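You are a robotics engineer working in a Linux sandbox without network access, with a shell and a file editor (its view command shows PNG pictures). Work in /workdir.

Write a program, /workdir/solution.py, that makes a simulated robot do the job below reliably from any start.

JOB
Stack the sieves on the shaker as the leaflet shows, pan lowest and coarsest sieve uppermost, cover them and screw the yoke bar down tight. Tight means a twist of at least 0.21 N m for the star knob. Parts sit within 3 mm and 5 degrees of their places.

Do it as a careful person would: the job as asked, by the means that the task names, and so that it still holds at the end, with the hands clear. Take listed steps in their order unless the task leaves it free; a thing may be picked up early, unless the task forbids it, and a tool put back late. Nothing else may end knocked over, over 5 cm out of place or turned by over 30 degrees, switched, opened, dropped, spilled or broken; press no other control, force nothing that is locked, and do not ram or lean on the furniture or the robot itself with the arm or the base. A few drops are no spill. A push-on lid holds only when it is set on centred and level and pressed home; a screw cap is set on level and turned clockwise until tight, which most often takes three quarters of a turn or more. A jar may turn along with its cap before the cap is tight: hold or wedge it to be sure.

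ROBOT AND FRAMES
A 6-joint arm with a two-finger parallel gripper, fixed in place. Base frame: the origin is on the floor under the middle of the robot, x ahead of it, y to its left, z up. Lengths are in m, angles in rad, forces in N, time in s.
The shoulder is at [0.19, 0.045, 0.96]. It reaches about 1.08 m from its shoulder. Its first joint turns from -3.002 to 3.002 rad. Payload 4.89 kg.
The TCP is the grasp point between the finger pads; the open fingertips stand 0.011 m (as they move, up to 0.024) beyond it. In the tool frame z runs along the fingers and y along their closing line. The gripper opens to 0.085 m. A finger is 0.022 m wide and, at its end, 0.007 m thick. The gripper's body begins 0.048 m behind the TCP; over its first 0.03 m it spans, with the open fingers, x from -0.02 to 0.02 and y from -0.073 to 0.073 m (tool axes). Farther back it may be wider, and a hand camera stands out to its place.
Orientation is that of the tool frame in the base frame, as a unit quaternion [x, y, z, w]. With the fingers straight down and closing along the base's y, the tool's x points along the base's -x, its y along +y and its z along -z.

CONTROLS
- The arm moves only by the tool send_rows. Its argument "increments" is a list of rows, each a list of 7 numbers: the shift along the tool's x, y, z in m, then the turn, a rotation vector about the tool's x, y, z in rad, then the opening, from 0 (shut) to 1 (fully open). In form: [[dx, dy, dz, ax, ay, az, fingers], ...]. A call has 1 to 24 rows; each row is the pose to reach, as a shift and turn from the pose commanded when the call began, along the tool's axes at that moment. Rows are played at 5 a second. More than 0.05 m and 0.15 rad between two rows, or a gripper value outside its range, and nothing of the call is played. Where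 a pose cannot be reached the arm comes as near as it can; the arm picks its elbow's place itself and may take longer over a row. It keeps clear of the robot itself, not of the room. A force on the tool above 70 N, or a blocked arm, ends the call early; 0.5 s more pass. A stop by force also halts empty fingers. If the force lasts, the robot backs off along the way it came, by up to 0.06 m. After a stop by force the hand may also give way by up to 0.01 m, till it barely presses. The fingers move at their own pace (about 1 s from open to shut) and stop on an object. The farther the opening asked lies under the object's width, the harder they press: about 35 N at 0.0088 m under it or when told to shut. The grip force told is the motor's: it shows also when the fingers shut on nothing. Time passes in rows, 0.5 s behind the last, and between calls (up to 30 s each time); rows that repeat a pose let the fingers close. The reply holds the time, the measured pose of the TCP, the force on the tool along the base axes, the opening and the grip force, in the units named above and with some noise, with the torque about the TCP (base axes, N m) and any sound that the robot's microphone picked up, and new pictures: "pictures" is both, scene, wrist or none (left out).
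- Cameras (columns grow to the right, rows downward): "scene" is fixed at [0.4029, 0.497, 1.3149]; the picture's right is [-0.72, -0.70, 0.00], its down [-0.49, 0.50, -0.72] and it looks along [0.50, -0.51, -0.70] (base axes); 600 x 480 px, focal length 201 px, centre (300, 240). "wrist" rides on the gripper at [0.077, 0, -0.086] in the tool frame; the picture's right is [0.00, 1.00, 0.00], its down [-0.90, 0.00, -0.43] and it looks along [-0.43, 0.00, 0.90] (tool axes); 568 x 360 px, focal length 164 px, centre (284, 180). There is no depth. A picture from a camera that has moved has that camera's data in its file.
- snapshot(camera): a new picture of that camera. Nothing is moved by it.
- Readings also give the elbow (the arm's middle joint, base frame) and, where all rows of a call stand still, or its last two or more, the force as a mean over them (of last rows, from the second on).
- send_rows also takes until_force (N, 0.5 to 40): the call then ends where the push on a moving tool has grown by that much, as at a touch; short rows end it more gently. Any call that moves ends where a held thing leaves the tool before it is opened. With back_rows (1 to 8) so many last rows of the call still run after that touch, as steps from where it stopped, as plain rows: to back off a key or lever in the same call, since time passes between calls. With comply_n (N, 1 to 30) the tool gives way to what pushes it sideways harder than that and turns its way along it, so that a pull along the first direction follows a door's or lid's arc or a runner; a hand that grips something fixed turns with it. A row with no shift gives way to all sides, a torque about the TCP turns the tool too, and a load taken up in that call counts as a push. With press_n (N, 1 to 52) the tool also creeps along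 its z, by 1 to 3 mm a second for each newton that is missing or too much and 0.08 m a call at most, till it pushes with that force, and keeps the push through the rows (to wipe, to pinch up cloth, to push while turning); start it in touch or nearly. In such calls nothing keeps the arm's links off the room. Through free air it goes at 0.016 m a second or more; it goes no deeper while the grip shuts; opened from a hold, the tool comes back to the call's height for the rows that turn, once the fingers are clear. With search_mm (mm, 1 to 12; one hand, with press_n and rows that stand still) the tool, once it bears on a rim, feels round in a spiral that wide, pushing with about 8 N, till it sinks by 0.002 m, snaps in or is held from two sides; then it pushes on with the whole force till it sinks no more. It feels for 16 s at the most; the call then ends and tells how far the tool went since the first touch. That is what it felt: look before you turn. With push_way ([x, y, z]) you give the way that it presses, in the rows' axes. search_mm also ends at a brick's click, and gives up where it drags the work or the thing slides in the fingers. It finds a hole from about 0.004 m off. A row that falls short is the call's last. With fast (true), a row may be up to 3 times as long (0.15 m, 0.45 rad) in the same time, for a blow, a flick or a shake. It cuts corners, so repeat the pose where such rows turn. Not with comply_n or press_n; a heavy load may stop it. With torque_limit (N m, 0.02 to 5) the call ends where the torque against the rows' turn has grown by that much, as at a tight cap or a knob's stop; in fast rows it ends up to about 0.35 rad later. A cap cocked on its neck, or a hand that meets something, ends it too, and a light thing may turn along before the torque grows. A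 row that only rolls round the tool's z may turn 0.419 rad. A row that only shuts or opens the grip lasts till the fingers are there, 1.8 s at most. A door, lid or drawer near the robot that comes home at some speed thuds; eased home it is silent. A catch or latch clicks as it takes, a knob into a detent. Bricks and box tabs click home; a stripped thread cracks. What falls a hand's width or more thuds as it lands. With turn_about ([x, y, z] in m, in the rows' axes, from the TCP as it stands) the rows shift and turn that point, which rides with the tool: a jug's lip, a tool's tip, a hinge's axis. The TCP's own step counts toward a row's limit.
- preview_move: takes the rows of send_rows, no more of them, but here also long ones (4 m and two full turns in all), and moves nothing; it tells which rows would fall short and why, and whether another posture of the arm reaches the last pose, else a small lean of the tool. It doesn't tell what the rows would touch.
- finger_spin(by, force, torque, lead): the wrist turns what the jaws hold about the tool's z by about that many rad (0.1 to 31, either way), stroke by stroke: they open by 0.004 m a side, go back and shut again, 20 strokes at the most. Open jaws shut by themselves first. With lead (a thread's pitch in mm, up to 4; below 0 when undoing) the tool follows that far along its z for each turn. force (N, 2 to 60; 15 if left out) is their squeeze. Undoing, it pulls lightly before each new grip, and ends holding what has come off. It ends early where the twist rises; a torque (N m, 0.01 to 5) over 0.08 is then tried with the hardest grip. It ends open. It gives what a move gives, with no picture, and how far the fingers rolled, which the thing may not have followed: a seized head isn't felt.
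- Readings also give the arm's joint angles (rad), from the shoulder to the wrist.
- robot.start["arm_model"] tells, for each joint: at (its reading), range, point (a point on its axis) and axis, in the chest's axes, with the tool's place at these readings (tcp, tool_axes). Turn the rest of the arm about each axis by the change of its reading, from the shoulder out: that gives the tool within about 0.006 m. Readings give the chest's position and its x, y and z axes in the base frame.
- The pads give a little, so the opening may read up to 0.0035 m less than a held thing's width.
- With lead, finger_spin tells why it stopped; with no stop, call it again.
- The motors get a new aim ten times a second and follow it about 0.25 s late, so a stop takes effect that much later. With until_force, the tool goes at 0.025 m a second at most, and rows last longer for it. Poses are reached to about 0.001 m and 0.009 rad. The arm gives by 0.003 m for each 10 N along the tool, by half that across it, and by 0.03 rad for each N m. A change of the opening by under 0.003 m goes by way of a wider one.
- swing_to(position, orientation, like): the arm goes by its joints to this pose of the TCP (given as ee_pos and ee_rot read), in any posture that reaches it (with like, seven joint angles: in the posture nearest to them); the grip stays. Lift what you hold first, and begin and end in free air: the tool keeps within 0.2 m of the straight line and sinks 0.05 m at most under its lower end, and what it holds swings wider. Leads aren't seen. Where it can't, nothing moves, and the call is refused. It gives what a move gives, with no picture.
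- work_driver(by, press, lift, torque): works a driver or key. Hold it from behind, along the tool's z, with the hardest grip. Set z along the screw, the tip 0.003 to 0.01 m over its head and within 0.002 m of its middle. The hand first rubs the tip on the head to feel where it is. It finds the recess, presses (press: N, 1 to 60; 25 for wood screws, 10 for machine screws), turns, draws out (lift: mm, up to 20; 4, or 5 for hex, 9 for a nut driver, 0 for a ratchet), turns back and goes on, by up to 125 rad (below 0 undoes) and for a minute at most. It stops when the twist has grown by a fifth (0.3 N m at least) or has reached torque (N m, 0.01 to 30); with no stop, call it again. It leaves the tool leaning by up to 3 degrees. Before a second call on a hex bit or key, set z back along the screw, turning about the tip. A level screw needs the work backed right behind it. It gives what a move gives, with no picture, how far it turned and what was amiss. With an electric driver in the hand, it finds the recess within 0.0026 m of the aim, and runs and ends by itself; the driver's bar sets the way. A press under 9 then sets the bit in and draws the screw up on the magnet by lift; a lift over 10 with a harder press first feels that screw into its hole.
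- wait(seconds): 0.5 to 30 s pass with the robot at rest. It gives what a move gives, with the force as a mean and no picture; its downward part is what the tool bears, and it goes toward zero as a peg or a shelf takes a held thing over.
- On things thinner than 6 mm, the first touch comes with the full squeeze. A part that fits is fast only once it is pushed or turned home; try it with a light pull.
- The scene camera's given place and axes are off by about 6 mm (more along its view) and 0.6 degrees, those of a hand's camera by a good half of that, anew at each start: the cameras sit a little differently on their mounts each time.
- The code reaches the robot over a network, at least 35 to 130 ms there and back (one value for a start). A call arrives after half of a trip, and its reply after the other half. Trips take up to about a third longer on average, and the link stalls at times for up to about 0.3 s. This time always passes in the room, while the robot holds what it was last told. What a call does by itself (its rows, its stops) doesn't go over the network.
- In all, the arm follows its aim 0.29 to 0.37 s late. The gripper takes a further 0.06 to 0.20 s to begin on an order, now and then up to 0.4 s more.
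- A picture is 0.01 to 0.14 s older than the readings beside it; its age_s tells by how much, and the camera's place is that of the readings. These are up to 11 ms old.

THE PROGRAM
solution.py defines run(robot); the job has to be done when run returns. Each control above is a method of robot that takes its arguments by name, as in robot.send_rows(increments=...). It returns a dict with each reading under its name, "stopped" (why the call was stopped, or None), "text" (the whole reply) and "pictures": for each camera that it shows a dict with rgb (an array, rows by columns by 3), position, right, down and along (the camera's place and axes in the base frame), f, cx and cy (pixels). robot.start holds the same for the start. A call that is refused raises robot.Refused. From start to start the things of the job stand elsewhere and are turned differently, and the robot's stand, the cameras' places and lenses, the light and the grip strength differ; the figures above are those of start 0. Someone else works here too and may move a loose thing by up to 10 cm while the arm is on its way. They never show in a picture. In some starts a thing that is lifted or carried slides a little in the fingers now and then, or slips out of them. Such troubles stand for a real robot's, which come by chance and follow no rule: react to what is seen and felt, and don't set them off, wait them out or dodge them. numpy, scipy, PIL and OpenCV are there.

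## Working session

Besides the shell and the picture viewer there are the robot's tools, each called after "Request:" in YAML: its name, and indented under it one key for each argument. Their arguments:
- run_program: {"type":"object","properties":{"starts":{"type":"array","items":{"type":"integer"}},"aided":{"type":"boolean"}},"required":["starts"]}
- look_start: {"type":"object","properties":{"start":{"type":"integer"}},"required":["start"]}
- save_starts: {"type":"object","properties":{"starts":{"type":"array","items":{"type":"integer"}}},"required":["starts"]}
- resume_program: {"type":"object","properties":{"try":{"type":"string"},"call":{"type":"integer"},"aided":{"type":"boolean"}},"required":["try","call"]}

Start 0 reads:
clock: 0.0
ee_pos: [0.3152, -0.3273, 1.1078]
ee_rot: [-0.001, 1.0, -0.001, 0.0]
force: [-0.3, -0.6, 0.1]
moment: [-0.04, -0.01, 0.0]
opening: 0.085
grasp_force: 0.0
joint angles: [-1.237, -0.234, 0.0, 1.866, 1.632, 1.573, -1.239]
elbow: [0.0321, 0.0963, 1.3749]
chest position: [0.0001, 0.0001, 0.96]
chest axes: [[1.0, 0.0002, 0.0], [-0.0002, 1.0, 0.0], [0.0, 0.0, 1.0]]
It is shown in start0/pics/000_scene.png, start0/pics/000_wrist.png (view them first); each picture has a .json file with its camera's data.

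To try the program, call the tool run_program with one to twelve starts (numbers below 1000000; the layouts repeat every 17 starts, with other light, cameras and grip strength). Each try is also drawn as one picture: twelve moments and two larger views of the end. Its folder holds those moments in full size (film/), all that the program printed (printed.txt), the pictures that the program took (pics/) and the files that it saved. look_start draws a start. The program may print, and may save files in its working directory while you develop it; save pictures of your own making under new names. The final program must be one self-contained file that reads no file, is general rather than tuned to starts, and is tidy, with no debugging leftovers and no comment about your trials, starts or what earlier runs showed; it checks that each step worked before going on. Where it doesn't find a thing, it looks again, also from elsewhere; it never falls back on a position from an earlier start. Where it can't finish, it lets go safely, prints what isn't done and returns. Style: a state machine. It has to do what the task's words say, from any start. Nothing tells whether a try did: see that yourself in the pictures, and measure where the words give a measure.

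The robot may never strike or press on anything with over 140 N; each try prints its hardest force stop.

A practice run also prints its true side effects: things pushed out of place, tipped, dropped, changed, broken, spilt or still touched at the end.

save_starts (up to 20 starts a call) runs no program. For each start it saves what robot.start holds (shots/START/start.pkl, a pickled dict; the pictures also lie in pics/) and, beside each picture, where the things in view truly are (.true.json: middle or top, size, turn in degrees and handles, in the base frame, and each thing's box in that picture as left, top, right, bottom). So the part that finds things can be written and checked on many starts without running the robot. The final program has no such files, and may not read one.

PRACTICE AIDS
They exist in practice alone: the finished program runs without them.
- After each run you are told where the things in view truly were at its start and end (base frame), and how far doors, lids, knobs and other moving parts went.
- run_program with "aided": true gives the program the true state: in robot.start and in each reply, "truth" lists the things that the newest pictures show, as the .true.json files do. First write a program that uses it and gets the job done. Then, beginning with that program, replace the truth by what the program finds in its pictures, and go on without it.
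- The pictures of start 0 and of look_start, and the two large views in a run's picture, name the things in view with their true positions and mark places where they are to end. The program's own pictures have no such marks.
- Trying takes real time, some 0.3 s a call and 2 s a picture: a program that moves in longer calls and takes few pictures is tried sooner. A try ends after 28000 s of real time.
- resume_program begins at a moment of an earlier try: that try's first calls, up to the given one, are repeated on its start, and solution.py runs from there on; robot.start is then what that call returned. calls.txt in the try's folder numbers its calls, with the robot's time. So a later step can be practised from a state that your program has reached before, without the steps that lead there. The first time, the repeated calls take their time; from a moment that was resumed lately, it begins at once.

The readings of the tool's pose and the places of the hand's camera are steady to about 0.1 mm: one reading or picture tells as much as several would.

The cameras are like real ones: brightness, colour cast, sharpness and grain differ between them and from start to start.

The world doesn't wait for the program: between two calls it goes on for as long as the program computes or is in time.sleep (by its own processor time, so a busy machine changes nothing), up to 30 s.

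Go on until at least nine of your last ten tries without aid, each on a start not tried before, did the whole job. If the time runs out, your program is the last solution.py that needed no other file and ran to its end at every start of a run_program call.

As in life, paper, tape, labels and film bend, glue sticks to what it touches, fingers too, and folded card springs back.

```bash
cd /workdir; ls -laR . | head -50; cat start0/pics/*.json; nproc; free -g; python3 -V; pip list 2>/dev/null | head -50
```

```text
.:
total 16
drwxr-xr-x  4 agent agent 4096 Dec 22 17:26 .
drwxr-xr-x 22 root  root  4096 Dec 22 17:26 ..
drwxr-xr-x  2 agent agent 4096 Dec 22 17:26 pics
drwxr-xr-x  3 agent agent 4096 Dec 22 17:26 start0

./pics:
total 8
drwxr-xr-x 2 agent agent 4096 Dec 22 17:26 .
drwxr-xr-x 4 agent agent 4096 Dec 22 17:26 ..

./start0:
total 12
drwxr-xr-x 3 agent agent 4096 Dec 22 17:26 .
drwxr-xr-x 4 agent agent 4096 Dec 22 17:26 ..
drwxr-xr-x 2 agent agent 4096 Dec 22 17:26 pics

./start0/pics:
total 636
drwxr-xr-x 2 agent agent   4096 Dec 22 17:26 .
drwxr-xr-x 3 agent agent   4096 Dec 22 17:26 ..
-rw-r--r-- 1 agent agent    198 Jan  1  1970 000_scene.json
-rw-r--r-- 1 agent agent 366610 Jan  1  1970 000_scene.png
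-rw-r--r-- 1 agent agent    194 Jan  1  1970 000_wrist.json
-rw-r--r-- 1 agent agent 266088 Jan  1  1970 000_wrist.png
{"position": [0.4029, 0.497, 1.3149], "right": [-0.7162, -0.6979, 0.0], "down": [-0.4876, 0.5003, -0.7155], "along": [0.4993, -0.5124, -0.6986], "f": 201.1, "cx": 300.0, "cy": 240.0, "age_s": 0.085}{"position": [0.2379, -0.328, 1.1931], "right": [-0.0013, 1.0, -0.0004], "down": [0.903, 0.0013, 0.4296], "along": [0.4296, 0.0002, -0.903], "f": 163.8, "cx": 284.0, "cy": 180.0, "age_s": 0.054}2
               total        used        free      shared  buff/cache   available
Mem:               3           0           3           0           0           3
Swap:              0           0           0
Python 3.13.15
```

View /workdir/start0/pics/000_scene.png

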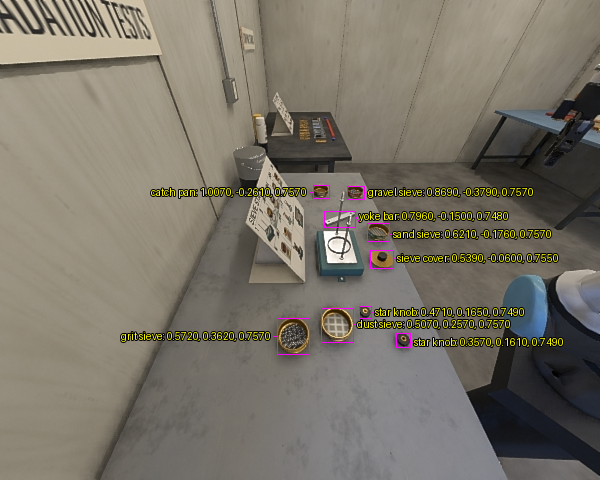

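View /workdir/start0/pics/000_wrist.png

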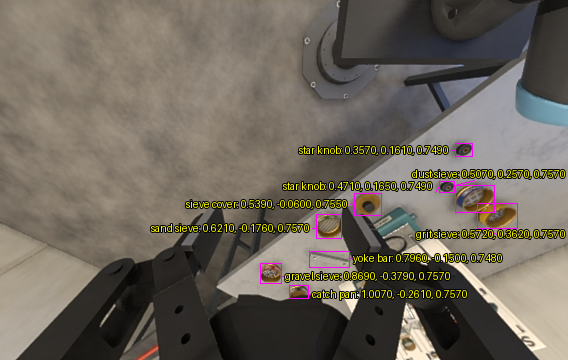

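Request:
save_starts:
  starts: [0,1,2,3,4,5,6,7,8,9,10,11,12,13,14,15,16]

```text
shots/0: start.pkl, pics/000_scene.true.json, pics/000_wrist.true.json
shots/1: start.pkl, pics/000_scene.true.json, pics/000_wrist.true.json
shots/2: start.pkl, pics/000_scene.true.json, pics/000_wrist.true.json
shots/3: start.pkl, pics/000_scene.true.json, pics/000_wrist.true.json
shots/4: start.pkl, pics/000_scene.true.json, pics/000_wrist.true.json
shots/5: start.pkl, pics/000_scene.true.json, pics/000_wrist.true.json
shots/6: start.pkl, pics/000_scene.true.json, pics/000_wrist.true.json
shots/7: start.pkl, pics/000_scene.true.json, pics/000_wrist.true.json
shots/8: start.pkl, pics/000_scene.true.json, pics/000_wrist.true.json
shots/9: start.pkl, pics/000_scene.true.json, pics/000_wrist.true.json
shots/10: start.pkl, pics/000_scene.true.json, pics/000_wrist.true.json
shots/11: start.pkl, pics/000_scene.true.json, pics/000_wrist.true.json
shots/12: start.pkl, pics/000_scene.true.json, pics/000_wrist.true.json
shots/13: start.pkl, pics/000_scene.true.json, pics/000_wrist.true.json
shots/14: start.pkl, pics/000_scene.true.json, pics/000_wrist.true.json
shots/15: start.pkl, pics/000_scene.true.json, pics/000_wrist.true.json
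shots/16: start.pkl, pics/000_scene.true.json, pics/000_wrist.true.json
```

Request:
look_start:
  start: 1

```text
clock: 0.0
ee_pos: [0.5409, 0.1463, 1.1942]
ee_rot: [0.0, 1.0, 0.0, 0.0]
force: [-0.4, 0.5, 0.2]
moment: [-0.02, -0.04, 0.01]
opening: 0.0851
grasp_force: 0.0
joint angles: [0.026, -0.01, 0.0, 1.45, 1.44, 1.571, 0.024]
elbow: [0.057, 0.0053, 1.3826]
chest position: [0.0001, 0.0003, 0.9601]
chest axes: [[1.0, 0.0002, 0.0], [-0.0002, 1.0, 0.0], [0.0, 0.0, 1.0]]
pictures: runs/002_start1/pics/000_scene.png, runs/002_start1/pics/000_wrist.png
```

```bash
cd /workdir; ls -R shots/0 runs; cat shots/0/pics/000_scene.true.json; echo; python3 -c "
import pickle
d=pickle.load(open('shots/0/start.pkl','rb'))
for k,v in d.items():
    if k!='pictures': print(k,':',v)
for k,v in d['pictures'].items():
    print(k,{a:(b if a!='rgb' else b.shape) for a,b in v.items()})
"; python3 -c "import cv2, scipy, numpy, PIL; print(cv2.__version__, scipy.__version__, numpy.__version__, PIL.__version__)"; python3 -c "import matplotlib"; python3 -c "import torch"; python3 -c "import sklearn"; which gcc g++ cc
```

```text
runs:
002_start1

runs/002_start1:
pics

runs/002_start1/pics:
000_scene.json
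000_scene.png
000_wrist.json
000_wrist.png

shots/0:
pics
start.pkl

shots/0/pics:
000_scene.json
000_scene.png
000_scene.true.json
000_wrist.json
000_wrist.png
000_wrist.true.json
{"time_s": 0.0, "things": [{"name": "catch pan", "centre": [1.007, -0.261, 0.757], "size": [0.084, 0.084, 0.033], "yaw": -133.0, "tilt": 0, "foot_top_z": [0.74, 0.773], "handles": [[0.978, -0.234, 0.765]], "box": [313, 185, 329, 198]}, {"name": "dust sieve", "centre": [0.507, 0.257, 0.757], "size": [0.084, 0.084, 0.033], "yaw": -138.0, "tilt": 0, "foot_top_z": [0.74, 0.773], "handles": [[0.48, 0.286, 0.765]], "box": [321, 308, 353, 342]}, {"name": "sand sieve", "centre": [0.621, -0.176, 0.757], "size": [0.084, 0.084, 0.033], "yaw": -120.0, "tilt": 0, "foot_top_z": [0.74, 0.773], "handles": [[0.586, -0.156, 0.765]], "box": [367, 223, 389, 241]}, {"name": "grit sieve", "centre": [0.572, 0.362, 0.757], "size": [0.084, 0.084, 0.033], "yaw": -165.0, "tilt": 0, "foot_top_z": [0.74, 0.773], "handles": [[0.562, 0.4, 0.765]], "box": [277, 318, 309, 354]}, {"name": "gravel sieve", "centre": [0.869, -0.379, 0.757], "size": [0.084, 0.084, 0.033], "yaw": -61.0, "tilt": 0, "foot_top_z": [0.74, 0.773], "handles": [[0.834, -0.399, 0.765]], "box": [347, 186, 364, 199]}, {"name": "sieve cover", "centre": [0.539, -0.06, 0.755], "size": [0.084, 0.084, 0.031], "yaw": -42.0, "tilt": 0, "foot_top_z": [0.74, 0.771], "handles": [[0.539, -0.06, 0.762]], "box": [370, 250, 393, 268]}, {"name": "yoke bar", "centre": [0.796, -0.15, 0.748], "size": [0.156, 0.024, 0.016], "yaw": 73.0, "tilt": 0, "foot_top_z": [0.74, 0.756], "box": [324, 211, 355, 227]}, {"name": "star knob", "centre": [0.471, 0.165, 0.749], "size": [0.032, 0.032, 0.018], "yaw": -11.0, "tilt": 0, "foot_top_z": [0.74, 0.758], "box": [359, 306, 371, 318]}, {"name":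 "star knob", "centre": [0.357, 0.161, 0.749], "size": [0.032, 0.032, 0.018], "yaw": 127.0, "tilt": 0, "foot_top_z": [0.74, 0.758], "box": [396, 333, 410, 347]}]}
stopped : None
text : clock: 0.0
ee_pos: [0.3152, -0.3273, 1.1078]
ee_rot: [-0.001, 1.0, -0.001, 0.0]
force: [-0.3, -0.6, 0.1]
moment: [-0.04, -0.01, 0.0]
opening: 0.085
grasp_force: 0.0
joint angles: [-1.237, -0.234, 0.0, 1.866, 1.632, 1.573, -1.239]
elbow: [0.0321, 0.0963, 1.3749]
chest position: [0.0001, 0.0001, 0.96]
chest axes: [[1.0, 0.0002, 0.0], [-0.0002, 1.0, 0.0], [0.0, 0.0, 1.0]]
clock : 0.0
ee_pos : [0.3152, -0.3273, 1.1078]
ee_rot : [-0.001, 1.0, -0.001, 0.0]
force : [-0.3, -0.6, 0.1]
moment : [-0.04, -0.01, 0.0]
opening : 0.085
grasp_force : 0.0
joint angles : [-1.237, -0.234, 0.0, 1.866, 1.632, 1.573, -1.239]
elbow : [0.0321, 0.0963, 1.3749]
chest position : [0.0001, 0.0001, 0.96]
chest axes : [[1.0, 0.0002, 0.0], [-0.0002, 1.0, 0.0], [0.0, 0.0, 1.0]]
arm_model : {'at': [-1.23744, -0.23422, 0.0, 1.86523, 1.63188, 1.57184, -1.23936], 'range': [[-2.96706, 2.96706], [-1.65806, 1.95477], [0.0, 0.0], [0.03491, 2.86234], [-1.15192, 4.76475], [-2.96706, 2.96706], [-3.05433, 3.05433]], 'point': [[0.06, 0.0, 0.0], [0.1904, 0.0452, 0.0], [0.1904, 0.0452, 0.0], [0.0343, 0.0955, 0.4134], [0.1624, -0.2743, 0.3898], [0.2824, -0.2327, 0.3898], [0.315, -0.3273, 0.2899]], 'axis': [[0.0, 0.0, 1.0], [0.945, 0.3272, 0.0], [0.0, 0.0, 0.0], [0.945, 0.3272, 0.0], [-0.945, -0.3272, 0.0], [-0.3272, 0.945, -0.0009], [-0.0008, -0.0012, -1.0]], 'slides': [False, False, False, False, False, False, False], 'tcp': [0.3149, -0.3275, 0.1478], 'tool_axes': [[-1.0, -0.0018, 0.0008], [-0.0018, 1.0, -0.0012], [-0.0008, -0.0012, -1.0]]}
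scene {'position': array([0.4029, 0.497 , 1.3149]), 'right': array([-0.7162, -0.6979,  0.    ]), 'down': array([-0.4876,  0.5003, -0.7155]), 'along': array([ 0.4993, -0.5124, -0.6986]), 'f': 201.1, 'cx': 300.0, 'cy': 240.0, 'age_s': 0.085, 'rgb': (480, 600, 3)}
wrist {'position': array([ 0.2379, -0.328 ,  1.1931]), 'right': array([-1.3e-03,  1.0e+00, -4.0e-04]), 'down': array([0.903 , 0.0013, 0.4296]), 'along': array([ 4.296e-01,  2.000e-04, -9.030e-01]), 'f': 163.8, 'cx': 284.0, 'cy': 180.0, 'age_s': 0.054, 'rgb': (360, 568, 3)}
4.12.0 1.16.1 2.3.5 12.3.0Traceback (most recent call last):
  File "<string>", line 1, in <module>
    import matplotlib
ModuleNotFoundError: No module named 'matplotlib'
Traceback (most recent call last):
  File "<string>", line 1, in <module>
    import torch
ModuleNotFoundError: No module named 'torch'
Traceback (most recent call last):
  File "<string>", line 1, in <module>
    import sklearn
ModuleNotFoundError: No module named 'sklearn'
which: no gcc in (/usr/local/sbin:/usr/local/bin:/usr/sbin:/usr/bin:/sbin:/bin)
which: no g++ in (/usr/local/sbin:/usr/local/bin:/usr/sbin:/usr/bin:/sbin:/bin)
which: no cc in (/usr/local/sbin:/usr/local/bin:/usr/sbin:/usr/bin:/sbin:/bin)
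```

View /workdir/runs/002_start1/pics/000_scene.png

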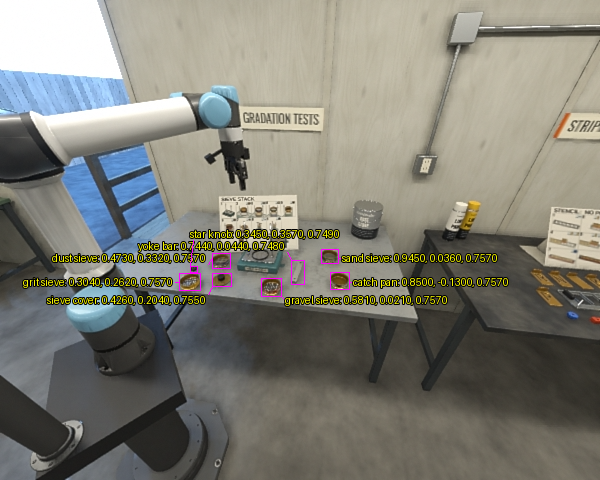

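View /workdir/runs/002_start1/pics/000_wrist.png

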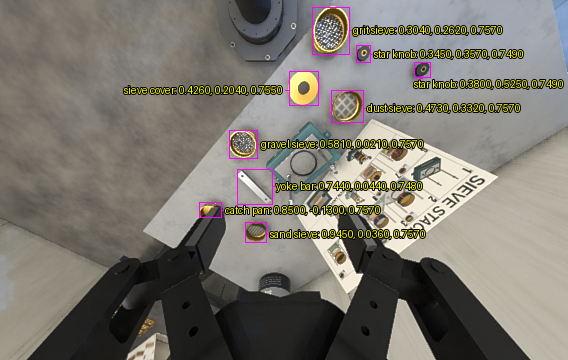

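```bash
cd /workdir; mkdir -p dev viz; cat > dev/montage.py <<'E'
import pickle, numpy as np, cv2, json
for cam in ('scene','wrist'):
    ims=[]
    for s in range(17):
        d=pickle.load(open(f'shots/{s}/start.pkl','rb'))
        im=d['pictures'][cam]['rgb'][:,:,::-1].copy()
        cv2.putText(im,str(s),(5,25),0,0.9,(0,0,255),2)
        ims.append(im)
    ims.append(ims[0]*0)
    for k in range(2):
        sub=ims[k*9:k*9+9]
        cv2.imwrite(f'viz/m_{cam}{k}.png',np.vstack([np.hstack(sub[i*3:i*3+3]) for i in range(3)]))
for s in range(17):
    d=pickle.load(open(f'shots/{s}/start.pkl','rb'))
    print(s,d['ee_pos'],d['ee_rot'],d['chest position'],d['pictures']['scene']['position'],d['pictures']['scene']['f'],d['pictures']['wrist']['f'], d['joint angles'])
    T={}
    for cam in ('scene','wrist'):
        for t in json.load(open(f'shots/{s}/pics/000_{cam}.true.json'))['things']:
            T[(t['name'],tuple(t['centre']))]=t
    for k,t in sorted(T.items()): print('    ',t['name'],t['centre'],t['size'],t['yaw'])
E
python3 dev/montage.py
```

```text
0 [0.3152, -0.3273, 1.1078] [-0.001, 1.0, -0.001, 0.0] [0.0001, 0.0001, 0.96] [0.4029 0.497  1.3149] 201.1 163.8 [-1.237, -0.234, 0.0, 1.866, 1.632, 1.573, -1.239]
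     catch pan [1.007, -0.261, 0.757] [0.084, 0.084, 0.033] -133.0
     dust sieve [0.507, 0.257, 0.757] [0.084, 0.084, 0.033] -138.0
     gravel sieve [0.869, -0.379, 0.757] [0.084, 0.084, 0.033] -61.0
     grit sieve [0.572, 0.362, 0.757] [0.084, 0.084, 0.033] -165.0
     sand sieve [0.621, -0.176, 0.757] [0.084, 0.084, 0.033] -120.0
     sieve cover [0.539, -0.06, 0.755] [0.084, 0.084, 0.031] -42.0
     star knob [0.357, 0.161, 0.749] [0.032, 0.032, 0.018] 127.0
     star knob [0.471, 0.165, 0.749] [0.032, 0.032, 0.018] -11.0
     yoke bar [0.796, -0.15, 0.748] [0.156, 0.024, 0.016] 73.0
1 [0.5409, 0.1463, 1.1942] [0.0, 1.0, 0.0, 0.0] [0.0001, 0.0003, 0.9601] [ 0.2229 -0.646   1.4759] 230.4 163.8 [0.026, -0.01, 0.0, 1.45, 1.44, 1.571, 0.024]
     catch pan [0.85, -0.13, 0.757] [0.084, 0.084, 0.033] -96.0
     dust sieve [0.473, 0.332, 0.757] [0.084, 0.084, 0.033] -41.0
     gravel sieve [0.581, 0.021, 0.757] [0.084, 0.084, 0.033] -52.0
     grit sieve [0.304, 0.262, 0.757] [0.084, 0.084, 0.033] -104.0
     sand sieve [0.945, 0.036, 0.757] [0.084, 0.084, 0.033] 54.0
     sieve cover [0.426, 0.204, 0.755] [0.084, 0.084, 0.031] -121.0
     star knob [0.345, 0.357, 0.749] [0.032, 0.032, 0.018] 25.0
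     star knob [0.38, 0.525, 0.749] [0.032, 0.032, 0.018] -45.0
     yoke bar [0.744, 0.044, 0.748] [0.156, 0.024, 0.016] 40.0
2 [0.406, 0.2536, 1.1669] [0.0, 1.0, 0.0, 0.001] [-0.0001, 0.0, 0.96] [ 0.2237 -0.647   1.4757] 249.6 163.8 [0.314, -0.197, 0.0, 1.686, 1.491, 1.571, 0.314]
     catch pan [0.743, -0.264, 0.757] [0.084, 0.084, 0.033] -56.0
     dust sieve [0.622, 0.295, 0.757] [0.084, 0.084, 0.033] 105.0
     gravel sieve [0.682, -0.139, 0.757] [0.084, 0.084, 0.033] -133.0
     grit sieve [0.398, 0.374, 0.757] [0.084, 0.084, 0.033] -59.0
     sand sieve [0.865, -0.049, 0.757] [0.084, 0.084, 0.033] 39.0
     sieve cover [0.535, -0.063, 0.755] [0.084, 0.084, 0.031] 25.0
     star knob [0.484, 0.292, 0.749] [0.032, 0.032, 0.018] -5.0
     star knob [0.526, 0.201, 0.749] [0.032, 0.032, 0.018] 24.0
     yoke bar [0.952, -0.156, 0.748] [0.156, 0.024, 0.016] -124.0
3 [0.4891, -0.2738, 1.1834] [0.0, 1.0, 0.0, 0.0] [0.0001, -0.0001, 0.9599] [ 0.0541 -0.6474  1.4758] 277.6 163.8 [-0.834, 0.003, 0.0, 1.464, 1.468, 1.571, -0.834]
     catch pan [0.887, -0.302, 0.757] [0.084, 0.084, 0.033] 2.0
     dust sieve [0.354, 0.224, 0.757] [0.084, 0.084, 0.033] 50.0
     gravel sieve [0.606, -0.042, 0.757] [0.084, 0.084, 0.033] 67.0
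     grit sieve [0.416, 0.346, 0.757] [0.084, 0.084, 0.033] 110.0
     sand sieve [0.772, -0.111, 0.757] [0.084, 0.084, 0.033] 170.0
     sieve cover [0.471, 0.073, 0.755] [0.084, 0.084, 0.031] 62.0
     star knob [0.514, 0.381, 0.749] [0.032, 0.032, 0.018] -108.0
     star knob [0.591, 0.321, 0.749] [0.032, 0.032, 0.018] -80.0
     yoke bar [0.817, 0.151, 0.748] [0.156, 0.024, 0.016] -51.0
4 [0.4264, -0.333, 1.1187] [0.0, 1.0, 0.0, 0.0] [0.0001, 0.0001, 0.9599] [0.2216 0.4963 1.3147] 201.1 163.8 [-1.012, -0.035, 0.0, 1.667, 1.632, 1.571, -1.012]
     catch pan [1.031, -0.079, 0.757] [0.084, 0.084, 0.033] -95.0
     dust sieve [0.528, 0.287, 0.757] [0.084, 0.084, 0.033] 158.0
     gravel sieve [0.689, -0.085, 0.757] [0.084, 0.084, 0.033] 112.0
     grit sieve [0.309, 0.259, 0.757] [0.084, 0.084, 0.033] -156.0
     sand sieve [0.547, -0.018, 0.757] [0.084, 0.084, 0.033] 96.0
     sieve cover [0.421, 0.124, 0.755] [0.084, 0.084, 0.031] 6.0
     star knob [0.397, 0.398, 0.749] [0.032, 0.032, 0.018] -26.0
     star knob [0.422, 0.46, 0.749] [0.032, 0.032, 0.018] 80.0
     yoke bar [0.854, -0.082, 0.748] [0.156, 0.024, 0.016] 47.0
5 [0.5201, 0.1293, 1.1323] [0.0, 1.0, 0.0, 0.0] [-0.0, 0.0002, 0.9598] [0.0539 0.6478 1.4753] 256.3 163.8 [-0.01, -0.079, 0.0, 1.674, 1.595, 1.571, -0.01]
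     catch pan [0.566, -0.085, 0.757] [0.084, 0.084, 0.033] 139.0
     dust sieve [0.219, 0.315, 0.757] [0.084, 0.084, 0.033] -146.0
     gravel sieve [0.456, -0.003, 0.757] [0.084, 0.084, 0.033] 52.0
     grit sieve [0.353, 0.114, 0.757] [0.084, 0.084, 0.033] 5.0
     sand sieve [0.718, 0.103, 0.757] [0.084, 0.084, 0.033] 54.0
     sieve cover [0.338, 0.442, 0.755] [0.084, 0.084, 0.031] -32.0
     star knob [0.472, 0.457, 0.749] [0.032, 0.032, 0.018] -124.0
     star knob [0.526, 0.346, 0.749] [0.032, 0.032, 0.018] 76.0
     yoke bar [0.796, -0.093, 0.748] [0.156, 0.024, 0.016] -72.0
6 [0.5195, 0.1197, 1.1173] [0.0, 1.0, 0.0, 0.0] [-0.0, 0.0002, 0.9598] [ 0.2206 -0.496   1.4748] 263.8 163.8 [-0.031, -0.084, 0.0, 1.716, 1.632, 1.571, -0.031]
     catch pan [0.802, -0.16, 0.757] [0.084, 0.084, 0.033] 93.0
     dust sieve [0.381, 0.296, 0.757] [0.084, 0.084, 0.033] -27.0
     gravel sieve [0.509, -0.04, 0.757] [0.084, 0.084, 0.033] 75.0
     grit sieve [0.219, 0.341, 0.757] [0.084, 0.084, 0.033] -24.0
     sand sieve [0.738, -0.027, 0.757] [0.084, 0.084, 0.033] 59.0
     sieve cover [0.321, 0.519, 0.755] [0.084, 0.084, 0.031] -47.0
     star knob [0.266, 0.186, 0.749] [0.032, 0.032, 0.018] 10.0
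     star knob [0.358, 0.085, 0.749] [0.032, 0.032, 0.018] -69.0
     yoke bar [0.866, 0.032, 0.748] [0.156, 0.024, 0.016] -37.0
7 [0.4728, 0.3461, 1.1078] [0.0, 1.0, 0.0, 0.0] [-0.0001, 0.0, 0.96] [ 0.0527 -0.4959  1.4758] 304.6 163.8 [0.447, 0.073, 0.0, 1.585, 1.658, 1.571, 0.447]
     catch pan [0.848, -0.201, 0.757] [0.084, 0.084, 0.033] 41.0
     dust sieve [0.507, 0.343, 0.757] [0.084, 0.084, 0.033] -42.0
     gravel sieve [0.744, -0.095, 0.757] [0.084, 0.084, 0.033] 100.0
     grit sieve [0.33, 0.271, 0.757] [0.084, 0.084, 0.033] -53.0
     sand sieve [0.863, -0.018, 0.757] [0.084, 0.084, 0.033] 47.0
     sieve cover [0.47, 0.212, 0.755] [0.084, 0.084, 0.031] -54.0
     star knob [0.411, 0.424, 0.749] [0.032, 0.032, 0.018] -90.0
     star knob [0.562, 0.148, 0.749] [0.032, 0.032, 0.018] 29.0
     yoke bar [1.0, -0.094, 0.748] [0.156, 0.024, 0.016] -142.0
8 [0.3719, 0.3273, 1.1533] [0.0, 1.0, 0.0, 0.0] [0.0001, 0.0001, 0.9601] [ 0.2225 -0.6456  1.3161] 289.8 163.8 [0.51, -0.141, 0.0, 1.676, 1.534, 1.571, 0.51]
     catch pan [0.601, -0.056, 0.757] [0.084, 0.084, 0.033] 32.0
     dust sieve [0.509, 0.36, 0.757] [0.084, 0.084, 0.033] 8.0
     gravel sieve [0.951, -0.027, 0.757] [0.084, 0.084, 0.033] 22.0
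     grit sieve [0.209, 0.335, 0.757] [0.084, 0.084, 0.033] -42.0
     sand sieve [0.802, 0.047, 0.757] [0.084, 0.084, 0.033] 95.0
     sieve cover [0.334, 0.269, 0.755] [0.084, 0.084, 0.031] 116.0
     star knob [0.396, 0.453, 0.749] [0.032, 0.032, 0.018] -5.0
     star knob [0.518, 0.026, 0.749] [0.032, 0.032, 0.018] -57.0
     yoke bar [0.805, -0.17, 0.748] [0.156, 0.024, 0.016] -61.0
9 [0.5437, -0.1369, 1.1532] [0.0, 1.0, 0.0, 0.001] [-0.0001, -0.0002, 0.96] [0.3998 0.6466 1.4743] 215.3 163.8 [-0.546, -0.017, 0.0, 1.562, 1.546, 1.571, -0.546]
     catch pan [0.574, 0.06, 0.757] [0.084, 0.084, 0.033] 34.0
     dust sieve [0.481, 0.43, 0.757] [0.084, 0.084, 0.033] 60.0
     gravel sieve [0.858, -0.117, 0.757] [0.084, 0.084, 0.033] -68.0
     grit sieve [0.369, 0.558, 0.757] [0.084, 0.084, 0.033] -111.0
     sand sieve [0.764, 0.009, 0.757] [0.084, 0.084, 0.033] 96.0
     sieve cover [0.387, 0.284, 0.755] [0.084, 0.084, 0.031] -162.0
     star knob [0.281, 0.326, 0.749] [0.032, 0.032, 0.018] -152.0
     star knob [0.589, 0.406, 0.749] [0.032, 0.032, 0.018] 42.0
     yoke bar [1.001, 0.045, 0.748] [0.156, 0.024, 0.016] -93.0
10 [0.5334, -0.1727, 1.1322] [0.0, 1.0, 0.0, 0.001] [0.0001, -0.0001, 0.9599] [ 0.2213 -0.6452  1.4759] 280.1 163.8 [-0.62, -0.016, 0.0, 1.614, 1.6, 1.571, -0.62]
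     catch pan [1.045, -0.116, 0.757] [0.084, 0.084, 0.033] -109.0
     dust sieve [0.675, 0.534, 0.757] [0.084, 0.084, 0.033] -56.0
     gravel sieve [0.768, -0.031, 0.757] [0.084, 0.084, 0.033] 70.0
     grit sieve [0.457, 0.409, 0.757] [0.084, 0.084, 0.033] -139.0
     sand sieve [0.585, 0.064, 0.757] [0.084, 0.084, 0.033] 9.0
     sieve cover [0.503, 0.259, 0.755] [0.084, 0.084, 0.031] 91.0
     star knob [0.537, 0.492, 0.749] [0.032, 0.032, 0.018] 18.0
     star knob [0.712, 0.368, 0.749] [0.032, 0.032, 0.018] -21.0
     yoke bar [0.943, 0.062, 0.748] [0.156, 0.024, 0.016] 147.0
11 [0.4209, 0.3541, 1.1872] [0.0, 1.0, 0.0, 0.0] [0.0001, 0.0003, 0.9599] [ 0.2256 -0.4938  1.4749] 278.2 163.8 [0.508, -0.005, 0.0, 1.463, 1.457, 1.571, 0.508]
     catch pan [0.896, -0.215, 0.757] [0.084, 0.084, 0.033] 89.0
     dust sieve [0.586, 0.403, 0.757] [0.084, 0.084, 0.033] 17.0
     gravel sieve [0.59, 0.015, 0.757] [0.084, 0.084, 0.033] -147.0
     grit sieve [0.371, 0.403, 0.757] [0.084, 0.084, 0.033] -130.0
     sand sieve [0.891, 0.147, 0.757] [0.084, 0.084, 0.033] 24.0
     sieve cover [0.478, 0.297, 0.755] [0.084, 0.084, 0.031] -120.0
     star knob [0.487, 0.533, 0.749] [0.032, 0.032, 0.018] -166.0
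     star knob [0.79, 0.291, 0.749] [0.032, 0.032, 0.018] -160.0
     yoke bar [0.866, -0.071, 0.748] [0.156, 0.024, 0.016] -155.0
12 [0.5566, 0.0647, 1.1252] [0.0, 1.0, -0.001, 0.0] [-0.0001, 0.0001, 0.9598] [ 0.2231 -0.4955  1.477 ] 229.4 163.8 [-0.141, -0.021, 0.0, 1.637, 1.616, 1.573, -0.141]
     catch pan [0.849, -0.281, 0.757] [0.084, 0.084, 0.033] -156.0
     dust sieve [0.572, -0.018, 0.757] [0.084, 0.084, 0.033] -74.0
     gravel sieve [0.741, -0.154, 0.757] [0.084, 0.084, 0.033] 133.0
     grit sieve [0.434, 0.403, 0.757] [0.084, 0.084, 0.033] -30.0
     sand sieve [0.872, -0.046, 0.757] [0.084, 0.084, 0.033] -75.0
     sieve cover [0.413, 0.2, 0.755] [0.084, 0.084, 0.031] 145.0
     star knob [0.499, 0.325, 0.749] [0.032, 0.032, 0.018] 10.0
     star knob [0.642, 0.303, 0.749] [0.032, 0.032, 0.018] -175.0
     yoke bar [0.944, -0.176, 0.748] [0.156, 0.024, 0.016] 174.0
13 [0.5586, -0.0454, 1.1349] [0.0, 1.0, 0.0, 0.0] [-0.0001, 0.0001, 0.9599] [ 0.223  -0.4957  1.3164] 308.1 163.8 [-0.361, -0.023, 0.0, 1.614, 1.592, 1.571, -0.363]
     catch pan [0.76, -0.105, 0.757] [0.084, 0.084, 0.033] 115.0
     dust sieve [0.399, 0.374, 0.757] [0.084, 0.084, 0.033] -161.0
     gravel sieve [0.484, 0.007, 0.757] [0.084, 0.084, 0.033] 165.0
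     grit sieve [0.472, 0.535, 0.757] [0.084, 0.084, 0.033] -35.0
     sand sieve [0.624, -0.038, 0.757] [0.084, 0.084, 0.033] 98.0
     sieve cover [0.266, 0.315, 0.755] [0.084, 0.084, 0.031] 112.0
     star knob [0.27, 0.519, 0.749] [0.032, 0.032, 0.018] 141.0
     star knob [0.311, 0.468, 0.749] [0.032, 0.032, 0.018] 125.0
     yoke bar [0.824, 0.043, 0.748] [0.156, 0.024, 0.016] -32.0
14 [0.4562, 0.2511, 1.1228] [0.0, 1.0, 0.0, 0.001] [0.0, 0.0003, 0.9601] [ 0.0541 -0.6459  1.4778] 230.4 163.8 [0.276, -0.099, 0.0, 1.717, 1.62, 1.571, 0.274]
     catch pan [0.773, -0.239, 0.757] [0.084, 0.084, 0.033] -147.0
     dust sieve [0.29, 0.252, 0.757] [0.084, 0.084, 0.033] 3.0
     gravel sieve [0.976, -0.24, 0.757] [0.084, 0.084, 0.033] -99.0
     grit sieve [0.492, -0.006, 0.757] [0.084, 0.084, 0.033] -149.0
     sand sieve [0.821, 0.024, 0.757] [0.084, 0.084, 0.033] 140.0
     sieve cover [0.618, -0.128, 0.755] [0.084, 0.084, 0.031] 17.0
     star knob [0.401, 0.297, 0.749] [0.032, 0.032, 0.018] 123.0
     star knob [0.534, 0.213, 0.749] [0.032, 0.032, 0.018] 96.0
     yoke bar [0.893, -0.112, 0.748] [0.156, 0.024, 0.016] -144.0
15 [0.517, -0.1922, 1.0933] [0.0, 1.0, 0.0, 0.0] [0.0, 0.0001, 0.96] [0.3994 0.6462 1.3146] 201.1 163.8 [-0.672, -0.028, 0.0, 1.724, 1.698, 1.571, -0.672]
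     catch pan [0.808, 0.075, 0.757] [0.084, 0.084, 0.033] 65.0
     dust sieve [0.412, 0.308, 0.757] [0.084, 0.084, 0.033] -147.0
     gravel sieve [0.665, -0.078, 0.757] [0.084, 0.084, 0.033] -138.0
     grit sieve [0.486, 0.544, 0.757] [0.084, 0.084, 0.033] -173.0
     sand sieve [0.493, 0.042, 0.757] [0.084, 0.084, 0.033] 82.0
     sieve cover [0.346, 0.143, 0.755] [0.084, 0.084, 0.031] -12.0
     star knob [0.4, 0.425, 0.749] [0.032, 0.032, 0.018] 174.0
     star knob [0.652, 0.333, 0.749] [0.032, 0.032, 0.018] -77.0
     yoke bar [0.864, -0.032, 0.748] [0.156, 0.024, 0.016] -117.0
16 [0.2488, -0.4403, 1.1527] [0.0, 1.0, 0.0, 0.0] [-0.0002, 0.0, 0.96] [ 0.3999 -0.6468  1.314 ] 201.1 163.8 [-1.449, -0.075, 0.0, 1.618, 1.543, 1.571, -1.449]
     catch pan [0.393, -0.583, 0.757] [0.084, 0.084, 0.033] 178.0
     dust sieve [0.535, -0.072, 0.757] [0.084, 0.084, 0.033] -90.0
     gravel sieve [0.368, -0.417, 0.757] [0.084, 0.084, 0.033] -21.0
     grit sieve [0.425, 0.121, 0.757] [0.084, 0.084, 0.033] -114.0
     sand sieve [0.661, -0.492, 0.757] [0.084, 0.084, 0.033] 29.0
     sieve cover [0.389, -0.234, 0.755] [0.084, 0.084, 0.031] 131.0
     star knob [0.686, 0.014, 0.749] [0.032, 0.032, 0.018] -122.0
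     star knob [0.692, -0.274, 0.749] [0.032, 0.032, 0.018] 81.0
     yoke bar [0.506, -0.595, 0.748] [0.156, 0.024, 0.016] -70.0
```

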